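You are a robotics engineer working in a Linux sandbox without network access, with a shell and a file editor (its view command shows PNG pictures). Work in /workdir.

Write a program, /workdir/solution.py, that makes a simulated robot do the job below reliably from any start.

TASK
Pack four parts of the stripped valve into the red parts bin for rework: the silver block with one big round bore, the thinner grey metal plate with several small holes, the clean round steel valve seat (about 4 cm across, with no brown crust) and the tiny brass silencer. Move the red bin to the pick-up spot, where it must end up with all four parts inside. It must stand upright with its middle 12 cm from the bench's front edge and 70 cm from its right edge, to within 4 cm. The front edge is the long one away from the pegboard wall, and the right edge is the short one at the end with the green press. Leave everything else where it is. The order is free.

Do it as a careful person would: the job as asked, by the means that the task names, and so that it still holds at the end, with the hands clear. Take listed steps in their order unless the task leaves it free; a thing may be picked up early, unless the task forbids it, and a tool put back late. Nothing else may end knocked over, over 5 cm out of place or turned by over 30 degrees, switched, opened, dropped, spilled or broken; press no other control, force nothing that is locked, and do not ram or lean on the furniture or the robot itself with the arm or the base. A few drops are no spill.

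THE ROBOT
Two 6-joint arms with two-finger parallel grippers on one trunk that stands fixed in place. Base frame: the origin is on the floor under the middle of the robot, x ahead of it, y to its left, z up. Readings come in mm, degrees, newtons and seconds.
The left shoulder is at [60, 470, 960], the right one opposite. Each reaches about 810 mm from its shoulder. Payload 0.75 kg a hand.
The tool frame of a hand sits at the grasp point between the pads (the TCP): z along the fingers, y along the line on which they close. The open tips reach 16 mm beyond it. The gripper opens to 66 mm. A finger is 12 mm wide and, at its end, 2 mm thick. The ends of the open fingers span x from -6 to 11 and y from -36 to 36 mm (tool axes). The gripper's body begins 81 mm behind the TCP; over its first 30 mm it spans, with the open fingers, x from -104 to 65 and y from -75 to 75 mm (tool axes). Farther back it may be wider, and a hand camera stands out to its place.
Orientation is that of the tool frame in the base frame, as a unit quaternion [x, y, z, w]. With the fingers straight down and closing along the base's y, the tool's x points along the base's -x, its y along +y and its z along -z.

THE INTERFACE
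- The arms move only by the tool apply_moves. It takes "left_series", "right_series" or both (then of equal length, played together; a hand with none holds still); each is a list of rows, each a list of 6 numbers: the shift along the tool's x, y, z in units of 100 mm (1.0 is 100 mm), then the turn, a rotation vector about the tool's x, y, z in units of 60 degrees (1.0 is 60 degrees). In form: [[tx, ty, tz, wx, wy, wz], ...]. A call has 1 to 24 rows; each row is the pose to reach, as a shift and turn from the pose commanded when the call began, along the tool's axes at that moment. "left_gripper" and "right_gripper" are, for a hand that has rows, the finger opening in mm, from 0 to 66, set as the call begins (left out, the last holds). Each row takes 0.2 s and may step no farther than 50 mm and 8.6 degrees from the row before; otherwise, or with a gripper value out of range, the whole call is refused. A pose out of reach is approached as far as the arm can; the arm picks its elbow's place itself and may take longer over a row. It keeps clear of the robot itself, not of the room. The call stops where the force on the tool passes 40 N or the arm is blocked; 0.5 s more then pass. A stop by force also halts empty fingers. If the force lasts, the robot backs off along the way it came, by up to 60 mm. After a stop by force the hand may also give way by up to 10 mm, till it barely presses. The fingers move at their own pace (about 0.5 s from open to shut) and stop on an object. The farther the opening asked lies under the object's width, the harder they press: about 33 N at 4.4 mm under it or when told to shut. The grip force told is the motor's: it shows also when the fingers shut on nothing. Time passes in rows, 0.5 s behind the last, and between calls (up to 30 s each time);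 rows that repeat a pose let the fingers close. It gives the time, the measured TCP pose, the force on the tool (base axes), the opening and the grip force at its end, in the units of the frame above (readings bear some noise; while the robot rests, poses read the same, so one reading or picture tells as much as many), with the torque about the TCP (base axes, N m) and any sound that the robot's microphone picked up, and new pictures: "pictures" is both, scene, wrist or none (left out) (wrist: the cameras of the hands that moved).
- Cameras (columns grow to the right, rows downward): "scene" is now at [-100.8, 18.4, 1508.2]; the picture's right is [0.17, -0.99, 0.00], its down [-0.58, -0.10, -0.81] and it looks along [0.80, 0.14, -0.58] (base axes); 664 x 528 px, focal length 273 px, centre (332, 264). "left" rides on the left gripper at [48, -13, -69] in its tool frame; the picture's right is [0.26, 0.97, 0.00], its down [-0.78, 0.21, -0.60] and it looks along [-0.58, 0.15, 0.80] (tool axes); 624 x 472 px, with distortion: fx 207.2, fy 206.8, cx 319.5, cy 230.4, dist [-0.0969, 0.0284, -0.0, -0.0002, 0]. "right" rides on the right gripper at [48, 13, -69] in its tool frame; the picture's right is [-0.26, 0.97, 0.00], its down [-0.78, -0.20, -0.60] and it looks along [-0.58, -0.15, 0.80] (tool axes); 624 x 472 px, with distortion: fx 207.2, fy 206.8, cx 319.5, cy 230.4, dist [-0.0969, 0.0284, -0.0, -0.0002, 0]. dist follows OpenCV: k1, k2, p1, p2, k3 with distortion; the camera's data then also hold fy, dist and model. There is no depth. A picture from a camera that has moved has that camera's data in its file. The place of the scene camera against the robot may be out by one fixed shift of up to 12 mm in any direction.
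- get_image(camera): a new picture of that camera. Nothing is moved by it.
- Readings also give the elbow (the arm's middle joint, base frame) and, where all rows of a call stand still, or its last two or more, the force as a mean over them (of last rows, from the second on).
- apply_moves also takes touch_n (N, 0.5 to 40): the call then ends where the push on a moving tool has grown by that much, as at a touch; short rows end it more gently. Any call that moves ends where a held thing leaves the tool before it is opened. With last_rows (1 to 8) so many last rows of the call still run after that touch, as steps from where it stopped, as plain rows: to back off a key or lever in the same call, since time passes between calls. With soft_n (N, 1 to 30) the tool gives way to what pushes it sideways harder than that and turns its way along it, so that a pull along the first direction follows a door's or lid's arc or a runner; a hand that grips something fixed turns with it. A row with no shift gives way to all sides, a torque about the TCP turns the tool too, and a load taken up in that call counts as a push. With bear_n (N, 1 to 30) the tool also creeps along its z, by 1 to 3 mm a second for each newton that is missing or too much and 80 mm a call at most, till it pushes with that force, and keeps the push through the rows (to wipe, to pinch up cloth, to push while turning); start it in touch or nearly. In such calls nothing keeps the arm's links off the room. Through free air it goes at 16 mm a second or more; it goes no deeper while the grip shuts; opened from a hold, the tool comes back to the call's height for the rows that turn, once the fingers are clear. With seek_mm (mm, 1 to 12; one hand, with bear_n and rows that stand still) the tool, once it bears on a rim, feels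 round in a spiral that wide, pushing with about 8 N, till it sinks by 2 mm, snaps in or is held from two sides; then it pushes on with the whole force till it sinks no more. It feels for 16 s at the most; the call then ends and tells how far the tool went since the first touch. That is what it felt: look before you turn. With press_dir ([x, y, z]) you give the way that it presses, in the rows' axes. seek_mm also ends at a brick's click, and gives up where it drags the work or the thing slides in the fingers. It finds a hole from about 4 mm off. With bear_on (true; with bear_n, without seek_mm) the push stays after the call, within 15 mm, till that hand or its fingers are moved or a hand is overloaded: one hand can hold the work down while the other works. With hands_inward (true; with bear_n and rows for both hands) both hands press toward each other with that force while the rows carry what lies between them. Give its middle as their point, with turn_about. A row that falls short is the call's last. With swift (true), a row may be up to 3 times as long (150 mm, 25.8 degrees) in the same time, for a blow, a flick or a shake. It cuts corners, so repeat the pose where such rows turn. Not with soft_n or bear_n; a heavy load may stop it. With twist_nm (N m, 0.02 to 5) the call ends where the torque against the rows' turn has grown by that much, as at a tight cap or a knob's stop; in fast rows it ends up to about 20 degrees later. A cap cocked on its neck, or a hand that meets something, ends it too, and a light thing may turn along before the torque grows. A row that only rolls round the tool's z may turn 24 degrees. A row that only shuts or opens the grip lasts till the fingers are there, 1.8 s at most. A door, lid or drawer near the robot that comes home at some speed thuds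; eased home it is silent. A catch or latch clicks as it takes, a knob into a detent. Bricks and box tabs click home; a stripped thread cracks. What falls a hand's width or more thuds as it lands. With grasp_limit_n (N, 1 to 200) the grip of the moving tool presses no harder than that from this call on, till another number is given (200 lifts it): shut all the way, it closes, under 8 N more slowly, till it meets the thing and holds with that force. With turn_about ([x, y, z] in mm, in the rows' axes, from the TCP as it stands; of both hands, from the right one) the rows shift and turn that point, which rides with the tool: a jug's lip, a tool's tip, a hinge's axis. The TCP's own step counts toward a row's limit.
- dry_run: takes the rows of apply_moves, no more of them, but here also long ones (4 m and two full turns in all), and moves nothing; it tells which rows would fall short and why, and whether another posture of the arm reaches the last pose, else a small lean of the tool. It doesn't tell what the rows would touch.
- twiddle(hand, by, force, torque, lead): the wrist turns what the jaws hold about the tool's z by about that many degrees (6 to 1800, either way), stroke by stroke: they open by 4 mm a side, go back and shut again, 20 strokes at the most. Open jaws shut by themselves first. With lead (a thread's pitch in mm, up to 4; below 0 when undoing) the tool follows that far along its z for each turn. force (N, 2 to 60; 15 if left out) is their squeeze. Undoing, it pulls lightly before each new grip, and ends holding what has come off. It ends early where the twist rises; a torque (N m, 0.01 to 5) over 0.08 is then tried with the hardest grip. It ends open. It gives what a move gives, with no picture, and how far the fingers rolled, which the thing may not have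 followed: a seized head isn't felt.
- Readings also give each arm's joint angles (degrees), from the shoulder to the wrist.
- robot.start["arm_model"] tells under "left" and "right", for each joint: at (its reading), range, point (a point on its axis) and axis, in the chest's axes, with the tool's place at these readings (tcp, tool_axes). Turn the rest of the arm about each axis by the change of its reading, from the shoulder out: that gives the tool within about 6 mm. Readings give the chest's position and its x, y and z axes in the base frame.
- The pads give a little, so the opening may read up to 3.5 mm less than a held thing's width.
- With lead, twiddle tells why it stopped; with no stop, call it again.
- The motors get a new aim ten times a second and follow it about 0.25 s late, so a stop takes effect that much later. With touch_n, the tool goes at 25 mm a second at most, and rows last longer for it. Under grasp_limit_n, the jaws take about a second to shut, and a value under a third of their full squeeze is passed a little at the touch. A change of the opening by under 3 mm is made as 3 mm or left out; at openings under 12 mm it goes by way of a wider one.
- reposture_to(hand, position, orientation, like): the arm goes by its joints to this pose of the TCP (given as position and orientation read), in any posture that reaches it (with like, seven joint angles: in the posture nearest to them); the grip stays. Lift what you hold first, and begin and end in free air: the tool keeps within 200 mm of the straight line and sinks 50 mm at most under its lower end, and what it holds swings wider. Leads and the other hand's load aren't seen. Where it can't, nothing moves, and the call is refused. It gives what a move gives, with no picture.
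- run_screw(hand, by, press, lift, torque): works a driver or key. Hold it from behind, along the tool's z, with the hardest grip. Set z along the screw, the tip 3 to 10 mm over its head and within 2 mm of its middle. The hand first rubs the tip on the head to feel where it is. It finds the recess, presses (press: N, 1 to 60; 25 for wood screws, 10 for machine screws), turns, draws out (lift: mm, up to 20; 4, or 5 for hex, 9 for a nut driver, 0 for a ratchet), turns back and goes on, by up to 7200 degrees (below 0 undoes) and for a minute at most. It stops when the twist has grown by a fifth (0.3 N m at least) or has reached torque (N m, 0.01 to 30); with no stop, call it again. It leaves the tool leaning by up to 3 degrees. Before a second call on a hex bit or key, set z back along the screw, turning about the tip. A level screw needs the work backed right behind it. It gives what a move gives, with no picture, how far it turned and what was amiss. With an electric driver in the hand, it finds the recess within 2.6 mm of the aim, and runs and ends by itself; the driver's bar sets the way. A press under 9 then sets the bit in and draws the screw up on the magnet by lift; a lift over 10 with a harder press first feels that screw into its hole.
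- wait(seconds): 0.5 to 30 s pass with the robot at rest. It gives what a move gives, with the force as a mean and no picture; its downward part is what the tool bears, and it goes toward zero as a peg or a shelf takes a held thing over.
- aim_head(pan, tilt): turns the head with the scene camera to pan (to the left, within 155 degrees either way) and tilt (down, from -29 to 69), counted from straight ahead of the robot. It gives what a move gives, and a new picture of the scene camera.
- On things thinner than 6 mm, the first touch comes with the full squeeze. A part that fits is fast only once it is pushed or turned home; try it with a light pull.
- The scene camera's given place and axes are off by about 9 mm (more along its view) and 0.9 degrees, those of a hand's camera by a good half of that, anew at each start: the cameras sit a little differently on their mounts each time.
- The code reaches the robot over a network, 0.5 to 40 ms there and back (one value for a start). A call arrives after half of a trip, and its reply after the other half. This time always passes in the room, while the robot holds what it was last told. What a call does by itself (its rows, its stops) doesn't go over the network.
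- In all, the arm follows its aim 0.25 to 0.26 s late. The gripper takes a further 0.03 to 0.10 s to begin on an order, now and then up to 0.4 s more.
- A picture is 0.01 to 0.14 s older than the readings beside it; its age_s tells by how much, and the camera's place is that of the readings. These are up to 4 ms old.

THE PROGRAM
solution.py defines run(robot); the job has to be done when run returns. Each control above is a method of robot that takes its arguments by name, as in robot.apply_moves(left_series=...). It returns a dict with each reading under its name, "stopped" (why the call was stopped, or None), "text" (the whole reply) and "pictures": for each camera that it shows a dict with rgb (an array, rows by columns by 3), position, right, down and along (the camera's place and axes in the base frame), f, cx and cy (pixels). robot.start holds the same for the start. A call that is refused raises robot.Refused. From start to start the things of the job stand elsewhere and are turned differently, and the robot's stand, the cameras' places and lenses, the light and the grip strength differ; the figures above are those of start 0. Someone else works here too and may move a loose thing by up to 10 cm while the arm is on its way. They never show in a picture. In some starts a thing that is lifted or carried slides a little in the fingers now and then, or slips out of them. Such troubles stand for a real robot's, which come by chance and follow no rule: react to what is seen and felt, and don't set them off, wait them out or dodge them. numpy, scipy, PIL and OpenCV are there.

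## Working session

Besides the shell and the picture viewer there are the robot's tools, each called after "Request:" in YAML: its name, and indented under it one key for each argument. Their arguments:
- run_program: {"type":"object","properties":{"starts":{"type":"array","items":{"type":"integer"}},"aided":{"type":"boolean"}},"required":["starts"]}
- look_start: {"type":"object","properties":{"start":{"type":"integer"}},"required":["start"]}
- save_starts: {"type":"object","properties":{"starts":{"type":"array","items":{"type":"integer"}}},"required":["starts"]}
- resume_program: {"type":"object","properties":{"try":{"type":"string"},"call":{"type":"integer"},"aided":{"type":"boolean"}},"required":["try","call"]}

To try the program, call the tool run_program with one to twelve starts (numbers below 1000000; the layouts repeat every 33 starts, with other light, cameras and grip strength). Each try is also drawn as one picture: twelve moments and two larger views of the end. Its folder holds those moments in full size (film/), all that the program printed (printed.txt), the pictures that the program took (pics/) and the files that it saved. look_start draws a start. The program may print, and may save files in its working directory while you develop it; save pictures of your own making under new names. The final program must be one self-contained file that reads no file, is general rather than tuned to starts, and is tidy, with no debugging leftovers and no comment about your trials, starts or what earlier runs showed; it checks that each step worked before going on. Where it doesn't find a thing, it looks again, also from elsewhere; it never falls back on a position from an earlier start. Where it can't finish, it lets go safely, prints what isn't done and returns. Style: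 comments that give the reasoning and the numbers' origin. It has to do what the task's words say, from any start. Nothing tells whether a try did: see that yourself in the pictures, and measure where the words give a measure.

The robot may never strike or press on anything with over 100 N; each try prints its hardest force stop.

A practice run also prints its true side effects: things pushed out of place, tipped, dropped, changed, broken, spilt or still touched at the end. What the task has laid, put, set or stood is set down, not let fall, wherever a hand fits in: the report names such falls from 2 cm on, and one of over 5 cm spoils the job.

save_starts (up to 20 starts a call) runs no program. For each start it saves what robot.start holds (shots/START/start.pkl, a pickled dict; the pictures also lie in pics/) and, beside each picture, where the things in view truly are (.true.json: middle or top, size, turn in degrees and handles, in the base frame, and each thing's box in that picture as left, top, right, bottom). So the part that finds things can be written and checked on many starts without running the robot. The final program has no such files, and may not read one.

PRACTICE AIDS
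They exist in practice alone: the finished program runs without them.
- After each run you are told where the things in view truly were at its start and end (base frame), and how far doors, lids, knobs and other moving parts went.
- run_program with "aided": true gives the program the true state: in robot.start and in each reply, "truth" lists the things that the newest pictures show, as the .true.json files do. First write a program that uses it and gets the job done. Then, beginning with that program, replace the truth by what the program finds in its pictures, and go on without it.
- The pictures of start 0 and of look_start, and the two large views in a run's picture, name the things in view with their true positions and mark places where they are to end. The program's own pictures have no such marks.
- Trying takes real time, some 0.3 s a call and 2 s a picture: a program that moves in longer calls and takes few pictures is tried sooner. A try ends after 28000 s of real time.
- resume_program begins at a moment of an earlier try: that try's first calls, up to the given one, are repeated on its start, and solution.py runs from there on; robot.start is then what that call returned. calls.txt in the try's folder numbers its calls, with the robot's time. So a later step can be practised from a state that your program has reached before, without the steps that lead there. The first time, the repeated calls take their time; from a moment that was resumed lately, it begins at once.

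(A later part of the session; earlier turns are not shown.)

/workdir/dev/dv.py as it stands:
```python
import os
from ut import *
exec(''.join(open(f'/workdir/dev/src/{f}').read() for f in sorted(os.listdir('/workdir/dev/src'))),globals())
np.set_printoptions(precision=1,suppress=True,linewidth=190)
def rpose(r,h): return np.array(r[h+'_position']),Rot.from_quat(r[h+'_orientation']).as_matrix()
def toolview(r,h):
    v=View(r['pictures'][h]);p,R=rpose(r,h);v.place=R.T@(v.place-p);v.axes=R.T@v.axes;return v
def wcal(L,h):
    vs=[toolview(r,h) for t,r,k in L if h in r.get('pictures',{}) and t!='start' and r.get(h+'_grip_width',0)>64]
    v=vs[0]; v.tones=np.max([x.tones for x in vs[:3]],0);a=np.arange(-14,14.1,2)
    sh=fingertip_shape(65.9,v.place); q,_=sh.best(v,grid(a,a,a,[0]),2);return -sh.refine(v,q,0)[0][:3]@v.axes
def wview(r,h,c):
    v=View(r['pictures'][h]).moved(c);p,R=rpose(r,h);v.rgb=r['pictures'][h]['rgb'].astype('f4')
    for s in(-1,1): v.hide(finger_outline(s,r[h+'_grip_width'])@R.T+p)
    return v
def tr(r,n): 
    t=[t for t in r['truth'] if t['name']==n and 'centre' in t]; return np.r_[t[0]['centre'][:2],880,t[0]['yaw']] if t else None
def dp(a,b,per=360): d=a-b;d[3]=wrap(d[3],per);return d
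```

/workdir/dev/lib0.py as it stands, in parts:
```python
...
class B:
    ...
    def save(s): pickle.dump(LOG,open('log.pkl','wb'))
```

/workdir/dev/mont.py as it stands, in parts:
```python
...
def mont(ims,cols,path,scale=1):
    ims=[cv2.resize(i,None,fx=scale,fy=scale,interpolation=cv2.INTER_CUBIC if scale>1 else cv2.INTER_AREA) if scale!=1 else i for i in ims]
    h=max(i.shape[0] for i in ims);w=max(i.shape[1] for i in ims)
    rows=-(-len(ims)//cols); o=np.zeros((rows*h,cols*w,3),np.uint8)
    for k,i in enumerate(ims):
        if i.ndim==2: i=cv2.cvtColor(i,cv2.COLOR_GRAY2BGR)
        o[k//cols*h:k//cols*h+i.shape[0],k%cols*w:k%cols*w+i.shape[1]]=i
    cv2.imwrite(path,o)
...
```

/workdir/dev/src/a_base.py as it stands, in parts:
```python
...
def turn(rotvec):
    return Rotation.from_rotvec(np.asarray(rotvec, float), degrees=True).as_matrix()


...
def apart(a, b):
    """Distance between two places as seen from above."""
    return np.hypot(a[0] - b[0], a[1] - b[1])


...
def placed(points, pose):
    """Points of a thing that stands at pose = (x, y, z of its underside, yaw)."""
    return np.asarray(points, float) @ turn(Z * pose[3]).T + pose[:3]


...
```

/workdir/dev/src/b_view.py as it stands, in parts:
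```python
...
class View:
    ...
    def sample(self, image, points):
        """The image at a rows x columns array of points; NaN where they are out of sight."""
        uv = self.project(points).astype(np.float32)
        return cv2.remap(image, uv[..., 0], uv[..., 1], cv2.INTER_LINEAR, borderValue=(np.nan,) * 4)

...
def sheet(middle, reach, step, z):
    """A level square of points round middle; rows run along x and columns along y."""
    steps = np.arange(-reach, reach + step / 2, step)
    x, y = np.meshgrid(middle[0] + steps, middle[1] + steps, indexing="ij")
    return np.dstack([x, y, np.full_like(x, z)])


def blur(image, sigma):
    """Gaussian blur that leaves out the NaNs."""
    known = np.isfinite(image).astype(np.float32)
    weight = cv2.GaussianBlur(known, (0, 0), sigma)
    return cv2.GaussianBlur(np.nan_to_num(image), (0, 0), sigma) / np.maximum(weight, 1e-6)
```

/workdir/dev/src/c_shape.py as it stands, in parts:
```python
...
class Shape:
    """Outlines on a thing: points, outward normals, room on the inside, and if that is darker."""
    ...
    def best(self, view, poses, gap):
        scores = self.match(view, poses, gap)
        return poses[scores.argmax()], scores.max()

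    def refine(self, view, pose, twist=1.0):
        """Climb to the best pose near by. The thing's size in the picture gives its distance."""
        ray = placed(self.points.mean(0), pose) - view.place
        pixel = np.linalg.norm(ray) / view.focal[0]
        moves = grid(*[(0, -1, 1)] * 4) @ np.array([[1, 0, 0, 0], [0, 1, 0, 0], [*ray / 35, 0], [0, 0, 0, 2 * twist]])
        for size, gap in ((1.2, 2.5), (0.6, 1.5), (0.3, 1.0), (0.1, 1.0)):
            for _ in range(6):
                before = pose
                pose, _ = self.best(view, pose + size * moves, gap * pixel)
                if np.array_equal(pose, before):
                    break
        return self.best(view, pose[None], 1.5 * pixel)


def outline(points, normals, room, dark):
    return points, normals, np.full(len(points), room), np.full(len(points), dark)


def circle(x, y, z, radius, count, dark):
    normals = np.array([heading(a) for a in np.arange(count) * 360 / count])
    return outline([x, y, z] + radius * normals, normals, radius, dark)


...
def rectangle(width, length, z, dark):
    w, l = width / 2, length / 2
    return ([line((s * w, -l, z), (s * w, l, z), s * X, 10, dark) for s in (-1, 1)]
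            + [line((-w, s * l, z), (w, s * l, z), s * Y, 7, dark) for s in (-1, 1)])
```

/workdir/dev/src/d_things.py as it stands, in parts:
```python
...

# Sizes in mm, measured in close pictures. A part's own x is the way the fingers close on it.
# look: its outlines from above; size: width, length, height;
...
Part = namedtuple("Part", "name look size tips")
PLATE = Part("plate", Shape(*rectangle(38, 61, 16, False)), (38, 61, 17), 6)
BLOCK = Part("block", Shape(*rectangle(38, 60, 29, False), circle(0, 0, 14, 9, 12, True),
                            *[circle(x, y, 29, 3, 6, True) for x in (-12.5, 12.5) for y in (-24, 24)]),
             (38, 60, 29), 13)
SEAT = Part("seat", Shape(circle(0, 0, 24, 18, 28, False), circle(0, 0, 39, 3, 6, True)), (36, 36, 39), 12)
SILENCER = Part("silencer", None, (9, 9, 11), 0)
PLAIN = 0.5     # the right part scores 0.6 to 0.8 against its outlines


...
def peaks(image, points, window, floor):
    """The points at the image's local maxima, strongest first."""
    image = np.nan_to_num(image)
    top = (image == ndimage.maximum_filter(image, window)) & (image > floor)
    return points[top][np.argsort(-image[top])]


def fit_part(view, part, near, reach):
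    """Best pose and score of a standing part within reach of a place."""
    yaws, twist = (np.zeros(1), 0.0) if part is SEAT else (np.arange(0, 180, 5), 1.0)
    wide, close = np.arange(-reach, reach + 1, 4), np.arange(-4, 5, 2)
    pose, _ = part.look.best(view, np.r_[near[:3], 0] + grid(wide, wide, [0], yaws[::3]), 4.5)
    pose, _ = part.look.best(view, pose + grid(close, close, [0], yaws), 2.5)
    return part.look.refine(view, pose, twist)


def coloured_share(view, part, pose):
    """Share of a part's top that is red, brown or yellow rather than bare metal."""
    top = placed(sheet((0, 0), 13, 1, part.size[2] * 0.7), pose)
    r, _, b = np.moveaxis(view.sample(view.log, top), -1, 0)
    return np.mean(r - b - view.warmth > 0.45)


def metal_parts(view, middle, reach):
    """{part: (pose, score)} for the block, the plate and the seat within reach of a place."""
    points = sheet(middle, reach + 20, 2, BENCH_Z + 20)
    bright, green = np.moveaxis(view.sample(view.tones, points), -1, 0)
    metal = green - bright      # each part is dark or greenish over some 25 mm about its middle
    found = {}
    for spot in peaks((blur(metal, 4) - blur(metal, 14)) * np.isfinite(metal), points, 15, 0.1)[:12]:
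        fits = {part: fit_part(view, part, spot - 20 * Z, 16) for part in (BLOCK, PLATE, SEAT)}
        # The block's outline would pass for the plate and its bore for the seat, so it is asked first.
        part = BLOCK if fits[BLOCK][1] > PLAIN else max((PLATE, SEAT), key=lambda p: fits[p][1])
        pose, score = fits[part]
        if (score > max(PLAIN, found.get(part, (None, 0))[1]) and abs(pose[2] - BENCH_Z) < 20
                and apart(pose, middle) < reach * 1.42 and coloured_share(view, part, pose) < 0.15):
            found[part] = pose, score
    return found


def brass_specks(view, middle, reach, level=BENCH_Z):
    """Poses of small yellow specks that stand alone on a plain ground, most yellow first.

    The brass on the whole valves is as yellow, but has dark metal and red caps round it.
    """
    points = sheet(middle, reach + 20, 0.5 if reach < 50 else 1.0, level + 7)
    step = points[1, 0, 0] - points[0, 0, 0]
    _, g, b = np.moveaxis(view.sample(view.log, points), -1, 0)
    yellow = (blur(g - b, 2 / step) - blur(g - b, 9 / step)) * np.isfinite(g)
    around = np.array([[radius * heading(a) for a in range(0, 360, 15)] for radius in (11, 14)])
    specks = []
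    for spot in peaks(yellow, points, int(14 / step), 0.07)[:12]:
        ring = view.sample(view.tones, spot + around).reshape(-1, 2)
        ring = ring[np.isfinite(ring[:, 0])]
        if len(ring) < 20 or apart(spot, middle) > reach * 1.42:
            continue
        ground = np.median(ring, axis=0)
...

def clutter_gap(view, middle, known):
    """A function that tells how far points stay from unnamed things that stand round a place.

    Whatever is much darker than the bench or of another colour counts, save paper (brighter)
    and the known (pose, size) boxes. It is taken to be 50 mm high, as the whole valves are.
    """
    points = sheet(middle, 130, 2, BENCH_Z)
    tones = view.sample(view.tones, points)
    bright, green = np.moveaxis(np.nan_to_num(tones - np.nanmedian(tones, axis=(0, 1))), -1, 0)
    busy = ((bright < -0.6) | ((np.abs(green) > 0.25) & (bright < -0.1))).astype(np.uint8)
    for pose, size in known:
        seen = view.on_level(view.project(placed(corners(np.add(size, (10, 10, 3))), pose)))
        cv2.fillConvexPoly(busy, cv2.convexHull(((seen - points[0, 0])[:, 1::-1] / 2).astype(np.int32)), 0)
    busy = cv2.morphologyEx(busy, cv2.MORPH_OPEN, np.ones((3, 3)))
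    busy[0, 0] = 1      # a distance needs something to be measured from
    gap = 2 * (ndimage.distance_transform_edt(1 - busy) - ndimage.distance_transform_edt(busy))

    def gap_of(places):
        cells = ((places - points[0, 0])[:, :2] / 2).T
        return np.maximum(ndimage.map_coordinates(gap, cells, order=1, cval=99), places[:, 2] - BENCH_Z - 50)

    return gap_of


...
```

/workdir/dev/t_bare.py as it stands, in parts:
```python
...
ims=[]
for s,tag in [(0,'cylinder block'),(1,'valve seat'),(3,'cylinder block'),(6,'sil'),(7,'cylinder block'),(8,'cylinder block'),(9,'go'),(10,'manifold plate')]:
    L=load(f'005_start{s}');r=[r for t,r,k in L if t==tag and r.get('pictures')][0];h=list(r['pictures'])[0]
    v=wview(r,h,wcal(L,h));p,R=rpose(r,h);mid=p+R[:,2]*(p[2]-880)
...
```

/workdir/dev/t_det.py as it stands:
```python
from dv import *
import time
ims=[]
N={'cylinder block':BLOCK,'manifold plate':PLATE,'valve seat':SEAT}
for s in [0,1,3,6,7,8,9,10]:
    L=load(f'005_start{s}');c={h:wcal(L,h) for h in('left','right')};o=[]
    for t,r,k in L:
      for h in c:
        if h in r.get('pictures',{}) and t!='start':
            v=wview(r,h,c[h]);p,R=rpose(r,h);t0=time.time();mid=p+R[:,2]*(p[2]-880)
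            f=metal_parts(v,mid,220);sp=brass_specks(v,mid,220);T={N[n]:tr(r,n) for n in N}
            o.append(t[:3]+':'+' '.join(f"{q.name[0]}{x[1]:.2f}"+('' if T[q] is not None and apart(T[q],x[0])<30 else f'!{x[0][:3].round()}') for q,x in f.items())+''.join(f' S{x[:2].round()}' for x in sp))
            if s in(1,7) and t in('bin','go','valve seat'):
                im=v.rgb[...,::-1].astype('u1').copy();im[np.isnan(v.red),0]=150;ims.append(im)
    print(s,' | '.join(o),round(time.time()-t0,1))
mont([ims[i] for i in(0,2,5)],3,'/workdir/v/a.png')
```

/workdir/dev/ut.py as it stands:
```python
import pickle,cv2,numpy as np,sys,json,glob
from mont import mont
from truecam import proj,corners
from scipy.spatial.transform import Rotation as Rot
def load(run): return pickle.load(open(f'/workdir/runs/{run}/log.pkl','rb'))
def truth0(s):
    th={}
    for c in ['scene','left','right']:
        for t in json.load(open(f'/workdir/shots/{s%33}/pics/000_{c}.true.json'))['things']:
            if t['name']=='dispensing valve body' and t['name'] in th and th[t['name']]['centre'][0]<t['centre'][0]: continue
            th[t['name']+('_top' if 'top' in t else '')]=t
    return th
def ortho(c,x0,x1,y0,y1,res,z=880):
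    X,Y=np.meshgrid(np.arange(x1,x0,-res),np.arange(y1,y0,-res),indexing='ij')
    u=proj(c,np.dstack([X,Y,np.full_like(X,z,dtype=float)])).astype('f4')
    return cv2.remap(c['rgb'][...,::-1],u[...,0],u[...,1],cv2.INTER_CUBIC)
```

View /workdir/v/a.png

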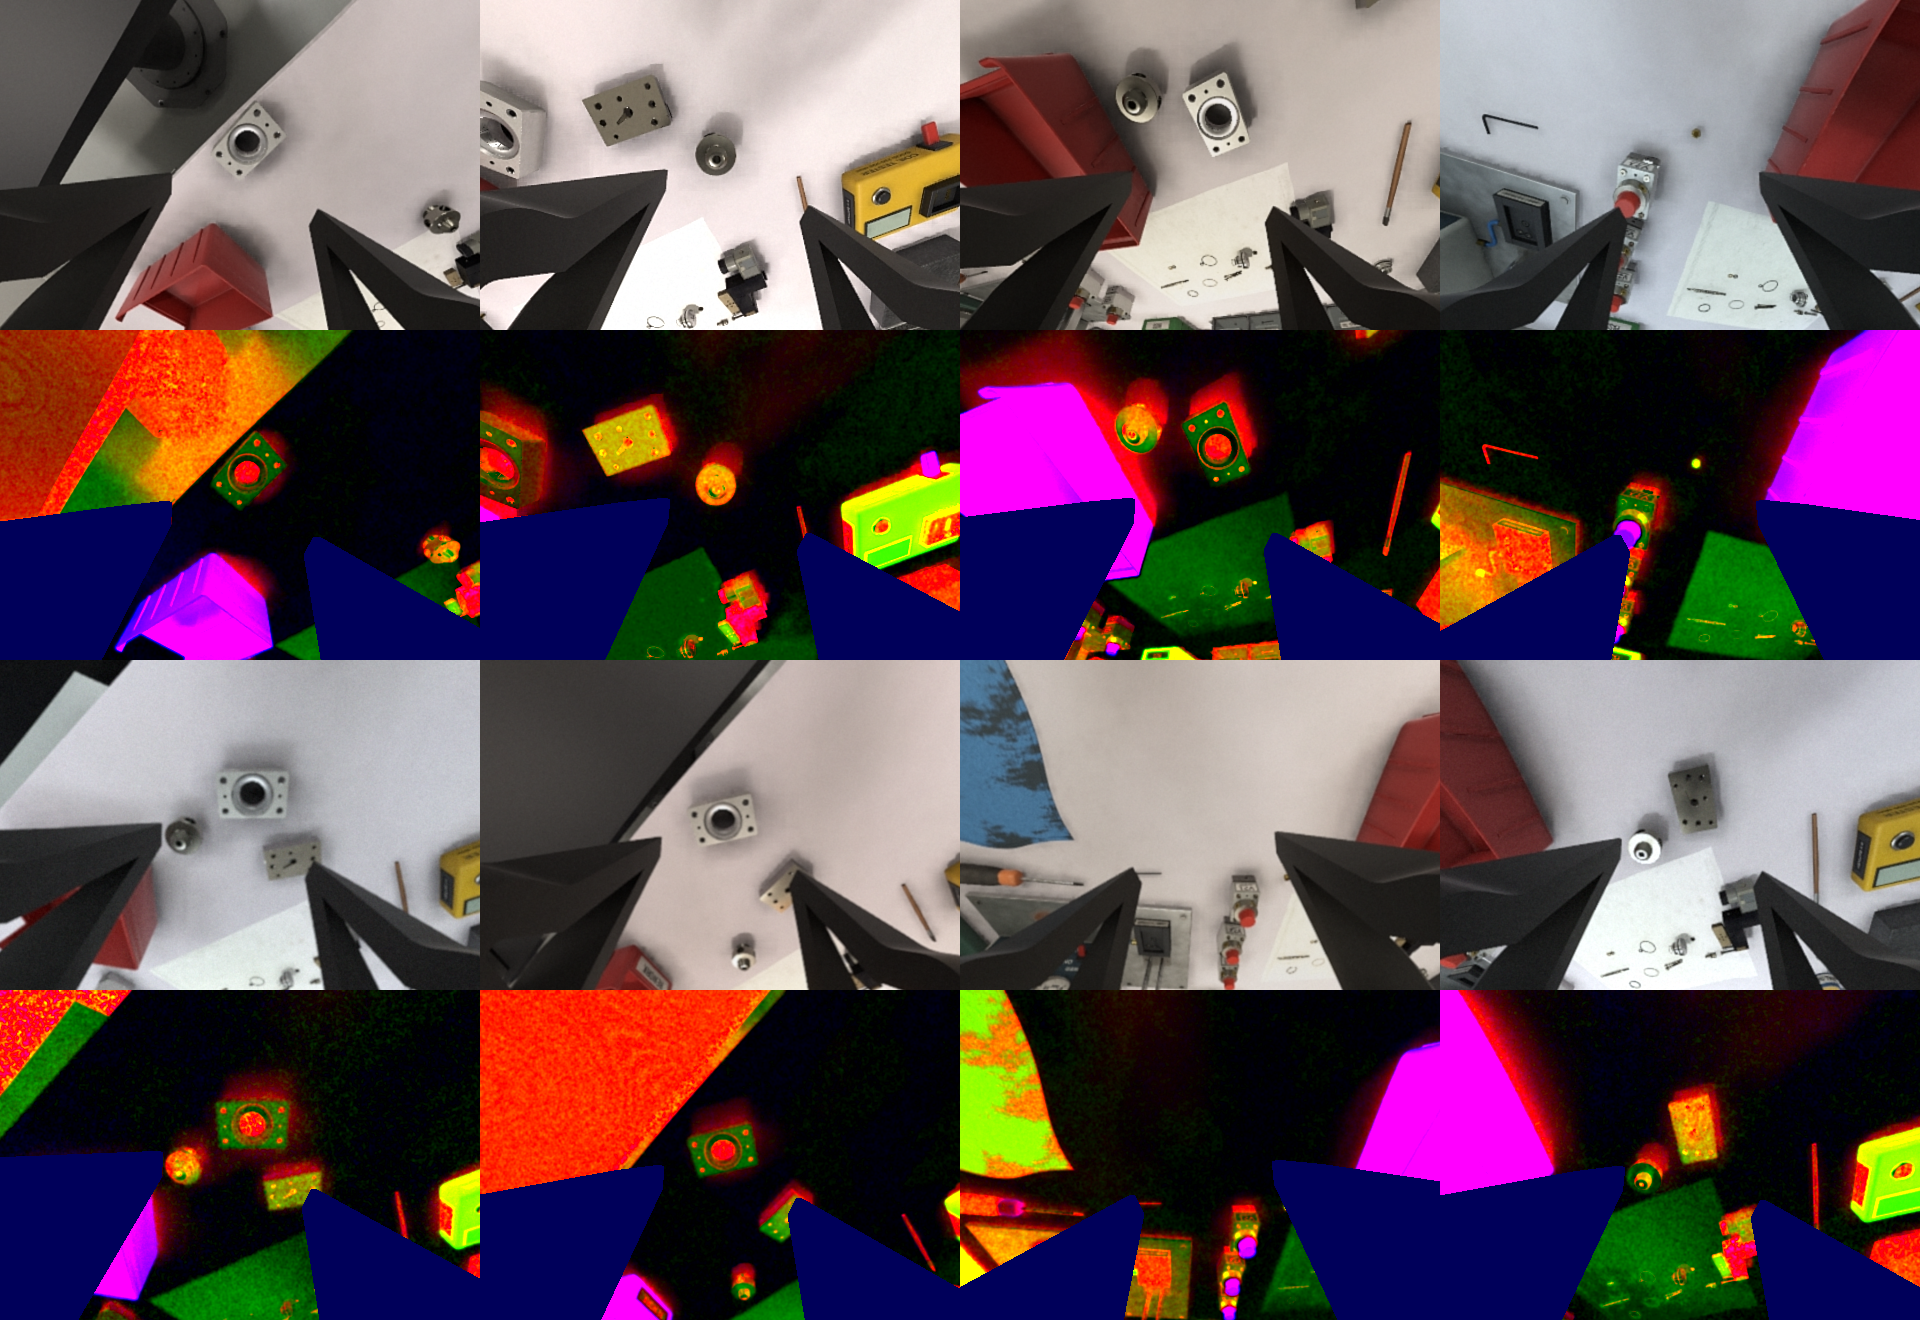

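```bash
cd /workdir/dev && python - <<'E'
s=open('src/d_things.py').read()
s=s.replace('''PLATE = Part("plate", Shape(*rectangle(38, 61, 16, False)), (38, 61, 17), 6)''','''PLATE = Part("plate", Shape(*rectangle(38, 61, 16, False), *[circle(x, y, 16, 2.4, 3, True) for x, y in (
    (-13, -17), (-14, 18.3), (0, -21.3), (0, 0), (-1, 23.7), (12.6, -23.4), (11, 1.5), (11.4, 20.7))]),
             (38, 61, 17), 6)''')
s=s.replace('''    yaws, twist = (np.zeros(1), 0.0) if part is SEAT else (np.arange(0, 180, 5), 1.0)
''','''    yaws, twist = (np.zeros(1), 0.0) if part is SEAT else (np.arange(0, 360, 5), 1.0)
''').replace("yaws[::3]), 4.5)","yaws[:36:3]), 4.5)")
open('src/d_things.py','w').write(s)
E
cat > t_feat.py <<'E'
from dv import *
N={'cylinder block':BLOCK,'manifold plate':PLATE,'valve seat':SEAT}
def feats(v,part,pose):
    sh=part.look;e=~sh.dark;P=placed(sh.points[e],pose);Nn=sh.normals[e]@turn(Z*pose[3]).T;Tt=np.cross(Z,Nn)
    px=np.linalg.norm(pose[:3]-v.place)/v.focal[0];g=max(1.6*px,1.5)
    o,i,a,b,far,deep=v.sample(v.tones,np.array([P+g*Nn,P-g*Nn,P+g*Tt,P-g*Tt,P+6*Nn,P-4*Nn]))
    ac=np.linalg.norm(o-i,axis=1);al=np.linalg.norm(a-b,axis=1)
    med=np.nanmedian(v.sample(v.tones,sheet(pose,120,6,880)),axis=(0,1))
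    H=placed(sh.points[~e],pose);Hn=sh.normals[~e]@turn(Z*pose[3]).T*np.minimum(2*g,sh.room[~e])[:,None]
    ho,hi=v.sample(v.tones,np.array([H+Hn,H-Hn]))[...,0]
    return [np.mean(ac>2*al+.06),np.mean(deep[:,1]-far[:,1]>.07),np.mean(far[:,1]-med[1]<.1),np.mean(ho-hi>.12),np.mean(np.isfinite(ac))]
rows=[]
for s in [0,1,3,6,7,8,9,10]:
    L=load(f'005_start{s}');c={h:wcal(L,h) for h in('left','right')}
    for t,r,k in L:
      for h in c:
        if h in r.get('pictures',{}):
            v=wview(r,h,c[h]);p,R=rpose(r,h);mid=p+R[:,2]*(p[2]-880);T={N[n]:tr(r,n) for n in N}
            points = sheet(mid, 240, 2, BENCH_Z + 20)
            bright, green = np.moveaxis(v.sample(v.tones, points), -1, 0);metal = green - bright
            for k,spot in enumerate(peaks((blur(metal, 4) - blur(metal, 14)) * np.isfinite(metal), points, 15, 0.1)[:12]):
                for part in (BLOCK,PLATE,SEAT):
                    pose,sc=fit_part(v,part,spot-20*Z,16)
                    if sc<.4: continue
                    on=[q for q in T if T[q] is not None and apart(T[q],pose)<28]
                    lab=1 if part in on else (2 if on else 0)
                    slope=apart(pose,v.place)/(v.place[2]-880)
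                    rows.append([s,[BLOCK,PLATE,SEAT].index(part),lab,k,sc,*feats(v,part,pose),slope,v.place[2]-880,*pose[:3]])
np.save('/tmp/f.npy',np.array(rows))
E
time python t_feat.py; python - <<'E'
import numpy as np
np.set_printoptions(precision=2,suppress=True,linewidth=170)
A=np.load('/tmp/f.npy');A=A[(A[:,10]<.9)&(A[:,9]>.9)]
for p,n in enumerate(['block','plate','seat']):
    for lab in(1,2,0):
        B=A[(A[:,1]==p)&(A[:,2]==lab)];print(n,lab,len(B),'rank sc ori green free holes')
        if not len(B): continue
        k=B[:,4]+B[:,5]+B[:,6]+B[:,8];o=np.argsort(k if lab==1 else -k)
        print(B[o[:5]][:,[0,3,4,5,6,7,8,10,11,12,13,14]])
E
```

```text
block 1 31 rank sc ori green free holes
[[  0.     2.     0.62   0.68   0.59   1.     1.     0.64 330.47 312.81 110.81 868.71]
 [  7.     0.     0.56   0.47   0.94   1.     1.     0.52 330.3  380.47 182.38 885.21]
 [  1.     3.     0.57   0.62   0.94   0.94   1.     0.78 321.27 388.71  47.42 880.84]
 [  9.    10.     0.64   0.76   0.74   0.85   1.     0.55 226.16 352.23 111.88 874.86]
 [  9.     0.     0.59   0.65   0.91   1.     1.     0.71 333.37 353.28 100.49 872.11]]
block 2 19 rank sc ori green free holes
[[  9.     4.     0.5    0.85   1.     1.     0.56   0.49 338.2  409.36 238.   857.73]
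 [  0.     1.     0.41   1.     1.     1.     0.44   0.2  223.8  359.87 370.39 867.59]
 [  9.     3.     0.43   0.79   1.     1.     0.61   0.29 183.16 405.57 227.71 857.61]
 [  8.     5.     0.47   0.82   0.97   1.     0.56   0.53 336.75 378.72 154.39 856.06]
 [  1.     5.     0.46   0.71   1.     1.     0.64   0.28 183.64 404.95 139.44 860.24]]
block 0 41 rank sc ori green free holes
[[   1.      3.      0.47    0.85    1.      1.      0.47    0.49  333.78  386.14  123.96  874.73]
 [   8.      2.      0.53    0.59    0.82    0.94    0.75    0.77  282.44  556.84 -235.98  881.46]
 [   3.      3.      0.55    0.62    0.59    0.94    0.89    0.86  288.58  585.81 -200.02  894.23]
 [  10.      2.      0.56    0.65    0.71    1.      0.69    0.63  268.68  508.67 -210.78  903.53]
 [   9.      0.      0.52    0.68    0.62    0.88    0.75    0.73  277.86  543.06 -221.27  910.17]]
plate 1 31 rank sc ori green free holes
[[  6.     7.     0.46   0.71   0.26   0.71   0.5    0.79 334.16 357.08 293.96 880.  ]
 [  1.     5.     0.48   0.41   0.29   0.71   0.88   0.23 223.07 391.35 135.41 880.59]
 [  9.     3.     0.5    0.5    0.24   0.76   0.83   0.53 228.04 390.73 221.39 879.39]
 [  9.     5.     0.49   0.59   0.21   0.71   0.79   0.68 183.45 390.61 222.18 877.61]
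 [  1.     7.     0.55   0.59   0.35   0.71   0.88   0.31 218.9  387.19 138.8  864.35]]
plate 2 23 rank sc ori green free holes
[[  9.     2.     0.43   0.62   0.88   1.     0.58   0.32 183.45 349.76 108.91 879.52]
 [  3.     1.     0.43   0.29   0.94   0.88   0.71   0.45 203.67 500.27 172.83 881.61]
 [  1.     5.     0.47   0.47   0.68   0.79   0.71   0.33 179.43 383.66  30.51 873.  ]
 [  0.     1.     0.4    0.24   0.5    0.65   0.75   0.26 179.43 320.43 111.16 884.2 ]
 [  7.     7.     0.41   0.24   0.47   0.65   0.75   0.21 219.33 381.87 175.95 878.26]]
plate 0 47 rank sc ori green free holes
[[   1.      3.      0.71    0.85    1.      1.      1.      0.51  333.78  392.8   128.05  871.83]
 [   6.      0.      0.48    0.62    0.79    0.97    0.58    0.68  284.71  547.37 -252.61  873.09]
 [   9.      0.      0.49    0.41    0.71    0.91    0.79    0.64  333.37  344.05   79.4   909.92]
 [   1.      2.      0.45    0.62    0.65    0.91    0.54    0.69  267.27  530.62 -260.37  886.46]
 [   1.      0.      0.4     0.53    0.85    1.      0.42    0.8   267.27  560.5  -255.19  863.49]]
seat 1 38 rank sc ori green free holes
[[  3.     6.     0.47   0.25   0.14   1.     0.5    0.77 335.72 479.74  90.22 916.21]
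 [  3.     6.     0.42   0.29   0.43   0.57   0.33   0.56 180.39 477.77  85.26 872.53]
 [  3.     4.     0.47   0.21   0.14   1.     0.67   0.74 335.72 469.49  82.82 839.38]
 [  3.     4.     0.44   0.25   0.43   0.79   0.67   0.33 203.67 462.    86.21 901.24]
 [  3.     4.     0.42   0.21   0.5    0.86   0.67   0.38 190.93 465.7   81.47 883.76]]
seat 2 58 rank sc ori green free holes
[[ 10.     7.     0.58   0.39   0.75   0.64   1.     0.72 334.18 425.58 210.82 906.36]
 [  3.     4.     0.66   0.5    0.68   0.79   0.83   0.2  215.3  485.71 167.53 896.17]
 [  9.     2.     0.66   0.57   0.61   0.71   0.83   0.25 338.2  334.35 120.76 905.81]
 [  8.     5.     0.53   0.36   0.79   0.75   1.     0.51 336.75 366.45 164.51 883.54]
 [  7.     3.     0.54   0.29   0.82   0.79   1.     0.7  330.3  438.67 188.52 914.7 ]]
seat 0 184 rank sc ori green free holes
[[  1.     1.     0.75   0.71   1.     1.     1.     0.74 333.78 452.48 184.99 863.33]
 [  8.     1.     0.73   0.64   1.     0.96   1.     0.74 336.85 378.91  58.49 903.93]
 [  1.     3.     0.73   0.43   0.64   0.18   1.     0.86 182.04 542.87 320.78 902.64]
 [  1.     3.     0.56   0.39   0.79   0.75   1.     0.47 333.78 376.78 133.28 900.18]
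 [  1.     6.     0.7    0.32   0.64   0.     1.     0.86 212.02 562.35 334.7  887.94]]
real	1m20.173s
user	1m19.605s
sys	0m2.459s
```

```bash
cd /workdir/dev && python - <<'E'
s=open('src/c_shape.py').read()
s=s.replace('''        return self.best(view, pose[None], 1.5 * pixel)
''','''        return pose
''')
s=s.replace('''

def outline(''','''
    def certainty(self, view, pose):
        """0..1: the edges are sharp, there is metal inside them, and the holes are dark."""
        points, normals = placed(self.points, pose), self.normals @ turn(Z * pose[3]).T
        gap = max(1.6 * np.linalg.norm(pose[:3] - view.place) / view.focal[0], 1.5)

        def step(offsets):
            return np.subtract(*view.sample(view.tones, np.array([points + offsets, points - offsets])))

        across, along = (np.linalg.norm(step(gap * way), axis=1) for way in (normals, np.cross(Z, normals)))
        sharp = (across > 2 * along + 0.06)[~self.dark]
        metal = (step(5 * normals)[:, 1] < -0.07)[~self.dark]
        holes = (step(np.minimum(2 * gap, self.room)[:, None] * normals)[:, 0] > 0.12)[self.dark]
        return (sharp.mean() + metal.mean() + holes.mean()) / 3


def outline(''')
open('src/c_shape.py','w').write(s)
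s=open('src/d_things.py').read()
s=s.replace('''    return part.look.refine(view, pose, twist)
''','''    pose = part.look.refine(view, pose, twist)
    return Sighting(pose, part.look.certainty(view, pose))
''').replace('''"""Best pose and score of a standing part within reach of a place."""''','''"""The pose within reach of a place at which a standing part fits best."""''')
s=s.replace('''PLAIN = 0.5     # the right part scores 0.6 to 0.8 against its outlines
''','''
Sighting = namedtuple("Sighting", "pose certainty")
PLAIN = 0.7     # the certainty of the right part is 0.8 or more, that of other things 0.6 or less
''')
a=s.index('def coloured_share');b=s.index('def clutter_gap')
s=s[:a]+'''def coloured_share(view, part, pose):
    """Share of a part's top that isn't bare metal: a whole valve's red cap, an old seat's brown crust."""
    top = placed(sheet((0, 0), 13, 1, part.size[2] * 0.7), pose)
    r, _, b = np.moveaxis(view.sample(view.log, top), -1, 0)
    return np.mean(r - b - view.warmth > 0.45)


def metal_parts(view, middle, reach):
    """{part: Sighting} for the block, the plate and the seat within reach of a place."""
    points = sheet(middle, reach + 20, 2, BENCH_Z + 20)
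    bright, green = np.moveaxis(view.sample(view.tones, points), -1, 0)
    metal = green - bright / 2      # each part is greenish or dark over some 25 mm about its middle
    found = {}
    for spot in peaks((blur(metal, 5) - blur(metal, 15)) * np.isfinite(metal), points, 15, 0.05)[:10]:
        if apart(spot, middle) > reach + 20:
            continue
        fits = {part: fit_part(view, part, spot - 20 * Z, 16) for part in (BLOCK, PLATE, SEAT)}
        part = max(fits, key=lambda p: fits[p].certainty)
        pose, certainty = fits[part]
        if (certainty > (found[part].certainty if part in found else PLAIN) and abs(pose[2] - BENCH_Z) < 20
                and coloured_share(view, part, pose) < 0.15):
            found[part] = fits[part]
    return found


def brass_specks(view, middle, reach, level=BENCH_Z):
    """Sightings of yellow specks of the silencer's size that stand alone, the yellowest first.

    The brass on the whole valves is as yellow, but it isn't an island on plain ground.
    """
    step = 0.5 if reach < 50 else 1.0
    points = sheet(middle, reach + 20, step, level + 7)
    _, g, b = np.moveaxis(view.sample(view.log, points), -1, 0)
    yellow = (blur(g - b, 2 / step) - blur(g - b, 9 / step)) * np.isfinite(g)
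    specks = []
    for spot in peaks(yellow, points, int(14 / step), 0.05)[:30]:
        near = sheet(spot, 14, 0.5, level + 7)
        r, g, b = np.moveaxis(view.sample(view.log, near), -1, 0)
        if np.isfinite(g).mean() < 0.6 or apart(spot, middle) > reach:
            continue
        r, g, b = (np.nan_to_num(c - np.nanmedian(c)) for c in (r, g, b))
        differs = np.abs(g - b) + np.abs(r - g) / 2 + np.abs(g) / 4
        strength = differs[22:35, 22:35].max()
        islands, _ = ndimage.label(differs > max(0.35 * strength, 0.08))
        speck = ndimage.binary_fill_holes(islands == islands[22:35, 22:35].flat[differs[22:35, 22:35].argmax()])
        if (strength > 0.15 and 25 < speck.sum() / 4 < 220 and speck[2:-2, 2:-2].sum() == speck.sum()
                and np.median(differs[~speck]) < 0.15 * strength and (g - b)[speck].mean() > 0.08):
            specks.append(Sighting(np.r_[near[speck].mean(0)[:2], level, 0], (g - b)[speck].mean()))
    return sorted(specks, key=lambda speck: -speck.certainty)


'''+s[b:]
open('src/d_things.py','w').write(s)
s=open('dv.py').read()
s=s.replace("sh.refine(v,q,0)[0][:3]","sh.refine(v,q,0)[:3]")
open('dv.py','w').write(s)
s=open('t_det.py').read()
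s=s.replace("mid,220","mid,190").replace("f' S{x[:2].round()}'","f' S{x[0][:2].round()}{x[1]:.2f}'").replace("mont([","#").replace("f=metal_parts","PLAIN=.6;f=metal_parts")
open('t_det.py','w').write(s)
E
python t_det.py
```

```text
0 go: | bin: | man:p1.00 | man:p0.99 | cyl:b0.88 | cyl:b0.94 | val:s1.00 S[718. 202.]0.10 | val:s0.98 S[718. 204.]0.11 0.4
1 go: S[ 542. -216.]0.20 | bin: | man:p0.96 s0.94 S[444. 193.]0.09 | man:p0.99 s0.90 | cyl:s0.95 p0.96 b0.93 | cyl:s0.93 b0.87 | val:s0.96 p0.98 | val:s0.99 p0.98 0.6
3 go: | bin: | man:p0.99 | man:p0.98 | cyl:s0.92 b0.95 | cyl:s0.94 b0.95 | val:s0.99 b0.92 | val:s0.99 b0.99 0.5
6 go: S[ 479. -202.]0.34 | sil: S[ 476. -202.]0.45 S[ 558. -248.]0.32 | sil: S[ 477. -205.]0.49 S[ 553. -282.]0.13 | bin: S[ 466. -203.]0.50 | man:p1.00 | man:p0.98 | cyl:b0.94 | cyl:b0.95 | val:s1.00 | val:s0.95 0.5
7 go: S[ 572. -240.]0.26 S[ 580. -266.]0.25 S[ 560. -268.]0.15 S[ 557. -239.]0.11 | bin: S[ 502. -154.]0.43 | man:s0.92 p0.99 b0.73 | man:p0.97 s0.92 | cyl:s0.92 b0.94 p0.77 | cyl:b0.94 | val:s0.98 b0.91 p0.94 | val:s0.98 p0.96 b0.88 0.6
8 go:b0.72![ 557. -236.  881.] S[ 580. -243.]0.10 | bin: S[ 428. -155.]0.30 S[ 468. -261.]0.10 | man:p0.94 b0.74 | man:p0.96 S[452.   4.]0.09 | cyl:b0.92 | cyl:b0.94 | val: | val:s0.98 0.4
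9 go: S[ 559. -223.]0.09 | bin: | man:p1.00 s0.93 S[489. 174.]0.13 | man:p0.99 s0.89 S[529. 156.]0.14 S[490. 172.]0.09 | cyl:b0.95 | cyl:p0.95 b0.96 S[492. 183.]0.11 S[404. 233.]0.08 | val:s0.98 S[684. 155.]0.11 | val:s0.96 0.6
10 go: S[ 386. -172.]0.44 | sil: S[ 379. -173.]0.44 | sil: S[ 378. -173.]0.47 | bin: | man:p0.98 | man:p0.97 s0.74 S[466. 139.]0.11 | cyl:b0.97 | cyl: | val:p0.98 s0.95 | val:s0.95 p0.98 0.7
```

```bash
cd /workdir/dev && python - <<'E'
s=open('src/d_things.py').read()
s=s.replace("PLAIN = 0.7     # the certainty of the right part is 0.8 or more, that of other things 0.6 or less","PLAIN = 0.78    # seen from above, the right part's certainty is about 0.95 and any other thing's under 0.75")
a=s.index('def brass_specks');b=s.index('def clutter_gap')
s=s[:a]+'''def bench_tone(view, middle):
    """Brightness and greenness of the bench round a place; most of what is there is bench."""
    tones = view.sample(view.tones, sheet(middle, 150, 5, BENCH_Z))
    return np.median(tones[tones[..., 0] >= np.nanpercentile(tones[..., 0], 40)], axis=0)


def brass_specks(view, middle, reach, level=BENCH_Z):
    """Sightings of yellow specks of the silencer's size that stand alone, the yellowest first.

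    The brass on the whole valves is as yellow, but it has metal round it, not bench or bin.
    """
    step = 0.5 if reach < 50 else 1.0
    points = sheet(middle, reach + 20, step, level + 7)
    _, g, b = np.moveaxis(view.sample(view.log, points), -1, 0)
    yellow = (blur(g - b, 2 / step) - blur(g - b, 9 / step)) * np.isfinite(g)
    bench, specks = bench_tone(view, middle), []
    for spot in peaks(yellow, points, int(14 / step), 0.04)[:40]:
        near = sheet(spot, 15, 0.5, level + 7)
        radius = np.linalg.norm(near - spot, axis=-1)
        log = view.sample(view.log, near)
        ring = (radius > 9.5) & (radius < 15) & np.isfinite(log[..., 0])
        if apart(spot, middle) > reach or ring.sum() < 600 or np.isnan(log[radius < 4]).any():
            continue
        bright, green = np.moveaxis(view.sample(view.tones, near) - bench, -1, 0)
        ground = (np.abs(green) < 0.12) & (bright > -0.7) | (view.sample(view.red, near) > 0.5)
        r, g, b = np.moveaxis(np.nan_to_num(log - np.median(log[ring], axis=0)), -1, 0)
        differs = (g - b + np.abs(g) / 3) * (radius < 9)     # yellower than the ground, or darker
        speck = ndimage.binary_fill_holes(differs > 0.4 * np.percentile(differs[radius < 5], 85))
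        if ground[ring].mean() > 0.75 and 25 < speck.sum() / 4 < 170 and (g - b)[speck].mean() > 0.12:
            specks.append(Sighting(np.r_[near[speck].mean(0)[:2], level, 0], (g - b)[speck].mean()))
    return sorted(specks, key=lambda speck: -speck.certainty)


'''+s[b:]
s=s.replace('''    tones = view.sample(view.tones, points)
    bright, green = np.moveaxis(np.nan_to_num(tones - np.nanmedian(tones, axis=(0, 1))), -1, 0)
    busy = ((bright < -0.6) | ((np.abs(green) > 0.25) & (bright < -0.1))).astype(np.uint8)
''','''    bright, green = np.moveaxis(np.nan_to_num(view.sample(view.tones, points) - bench_tone(view, middle)), -1, 0)
    busy = ((bright < -0.9) | ((np.abs(green) > 0.15) & (bright < -0.1))).astype(np.uint8)
''')
open('src/d_things.py','w').write(s)
s=open('t_det.py').read()
s=s.replace("PLAIN=.6;f=metal_parts(v,mid,190)","f={}")
open('t_det2.py','w').write(s)
E
python t_det2.py | sed 's/| [a-z]*: //g'
```

```text
0 go: S[622. 382.]0.24 S[631. 382.]0.22 S[596. 381.]0.22 S[573. 379.]0.21 S[650. 383.]0.21 S[661. 384.]0.20 S[619. 382.]0.24 S[594. 381.]0.23 S[634. 383.]0.23 S[606. 381.]0.23 S[574. 380.]0.23 S[665. 384.]0.20 0.0
1 go: S[ 542. -216.]0.20 S[555. 264.]0.23 S[535. 262.]0.23 S[512. 260.]0.20 S[530. 264.]0.24 S[539. 265.]0.24 S[550. 265.]0.24 S[507. 262.]0.21 S[523. 265.]0.19 S[524. 267.]0.22 0.1
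3 go: S[626. 346.]0.21 S[590. 343.]0.19 S[602. 344.]0.19 S[577. 342.]0.17 S[633. 345.]0.22 S[617. 344.]0.22 S[600. 342.]0.21 S[583. 341.]0.21 S[632.   6.]0.12 0.0
6 go: S[ 479. -202.]0.33 S[ 476. -202.]0.45 S[ 477. -205.]0.49 S[ 466. -203.]0.45 S[539. 289.]0.12 S[556. 288.]0.16 S[545. 287.]0.16 0.0
7 go: S[ 502. -154.]0.41 S[576. 293.]0.18 S[562. 292.]0.18 S[589. 293.]0.18 S[548. 291.]0.16 S[534. 290.]0.15 S[585. 291.]0.22 S[568. 290.]0.21 S[553. 289.]0.20 S[534. 288.]0.19 0.0
8 go: S[ 428. -155.]0.30 S[518. 278.]0.19 S[492. 276.]0.17 S[517. 277.]0.21 S[494. 276.]0.20 0.0
9 go: S[535. 341.]0.19 S[559. 337.]0.24 S[527. 333.]0.22 S[549. 335.]0.25 S[565. 337.]0.25 S[539. 334.]0.25 S[526. 333.]0.23 0.0
10 go: S[ 386. -172.]0.43 S[ 379. -173.]0.44 S[ 378. -173.]0.48 S[ 374. -174.]0.44 S[508. 341.]0.20 S[537. 342.]0.19 S[547. 342.]0.19 S[489. 341.]0.18 S[545. 339.]0.23 S[535. 339.]0.23 S[505. 339.]0.22 S[519. 339.]0.22 S[489. 338.]0.21 0.0
```

```bash
cd /workdir/dev && cat > t_sil2.py <<'E'
from dv import *
ims=[]
for run,tag,i,c0 in [('005_start0','go',0,(602,-186)),('005_start0','bin',0,(626,-185)),('006_start0','side',-1,(612,-195)),('005_start1','go',0,(542,-216)),('005_start1','bin',0,(525,-220)),('005_start9','bin',0,(521,-151)),('005_start6','sil',1,(477,-205)),('005_start10','sil',1,(378,-173))]:
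    L=load(run);r=[r for t,r,k in L if t==tag and 'right' in r.get('pictures',{})][i];v=wview(r,'right',wcal(L,'right'))
    P=sheet(c0,30,.25,887);t=v.sample(v.tones,P)-bench_tone(v,c0);lg=v.sample(v.log,P);y=lg[...,1]-lg[...,2];y=y-np.nanmedian(y)
    f=lambda a:np.nan_to_num(a).clip(0,255).astype('u1')
    ims.append(np.vstack([f(v.sample(v.rgb,P)[...,::-1]),f(np.dstack([-t[...,1]*600,t[...,1]*600,-t[...,0]*300])),f(np.dstack([y*600]*3))]))
    print(brass_specks(v,c0,30))
mont(ims,8,'/workdir/v/a.png')
E
python t_sil2.py
```

```text
[Sighting(pose=array([ 602.4, -185.8,  880. ,    0. ]), certainty=np.float32(0.30048376))]
[Sighting(pose=array([ 627.2, -185.3,  880. ,    0. ]), certainty=np.float32(0.37629348))]
[Sighting(pose=array([ 607.1, -196.6,  880. ,    0. ]), certainty=np.float32(0.48806992))]
[Sighting(pose=array([ 542., -216.,  880.,    0.]), certainty=np.float32(0.2005174))]
[Sighting(pose=array([ 525.1, -220.3,  880. ,    0. ]), certainty=np.float32(0.25057605))]
[Sighting(pose=array([ 521.2, -151.2,  880. ,    0. ]), certainty=np.float32(0.40811917))]
[Sighting(pose=array([ 477.3, -204.6,  880. ,    0. ]), certainty=np.float32(0.49470505))]
[Sighting(pose=array([ 378.3, -173.4,  880. ,    0. ]), certainty=np.float32(0.48192605))]
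```

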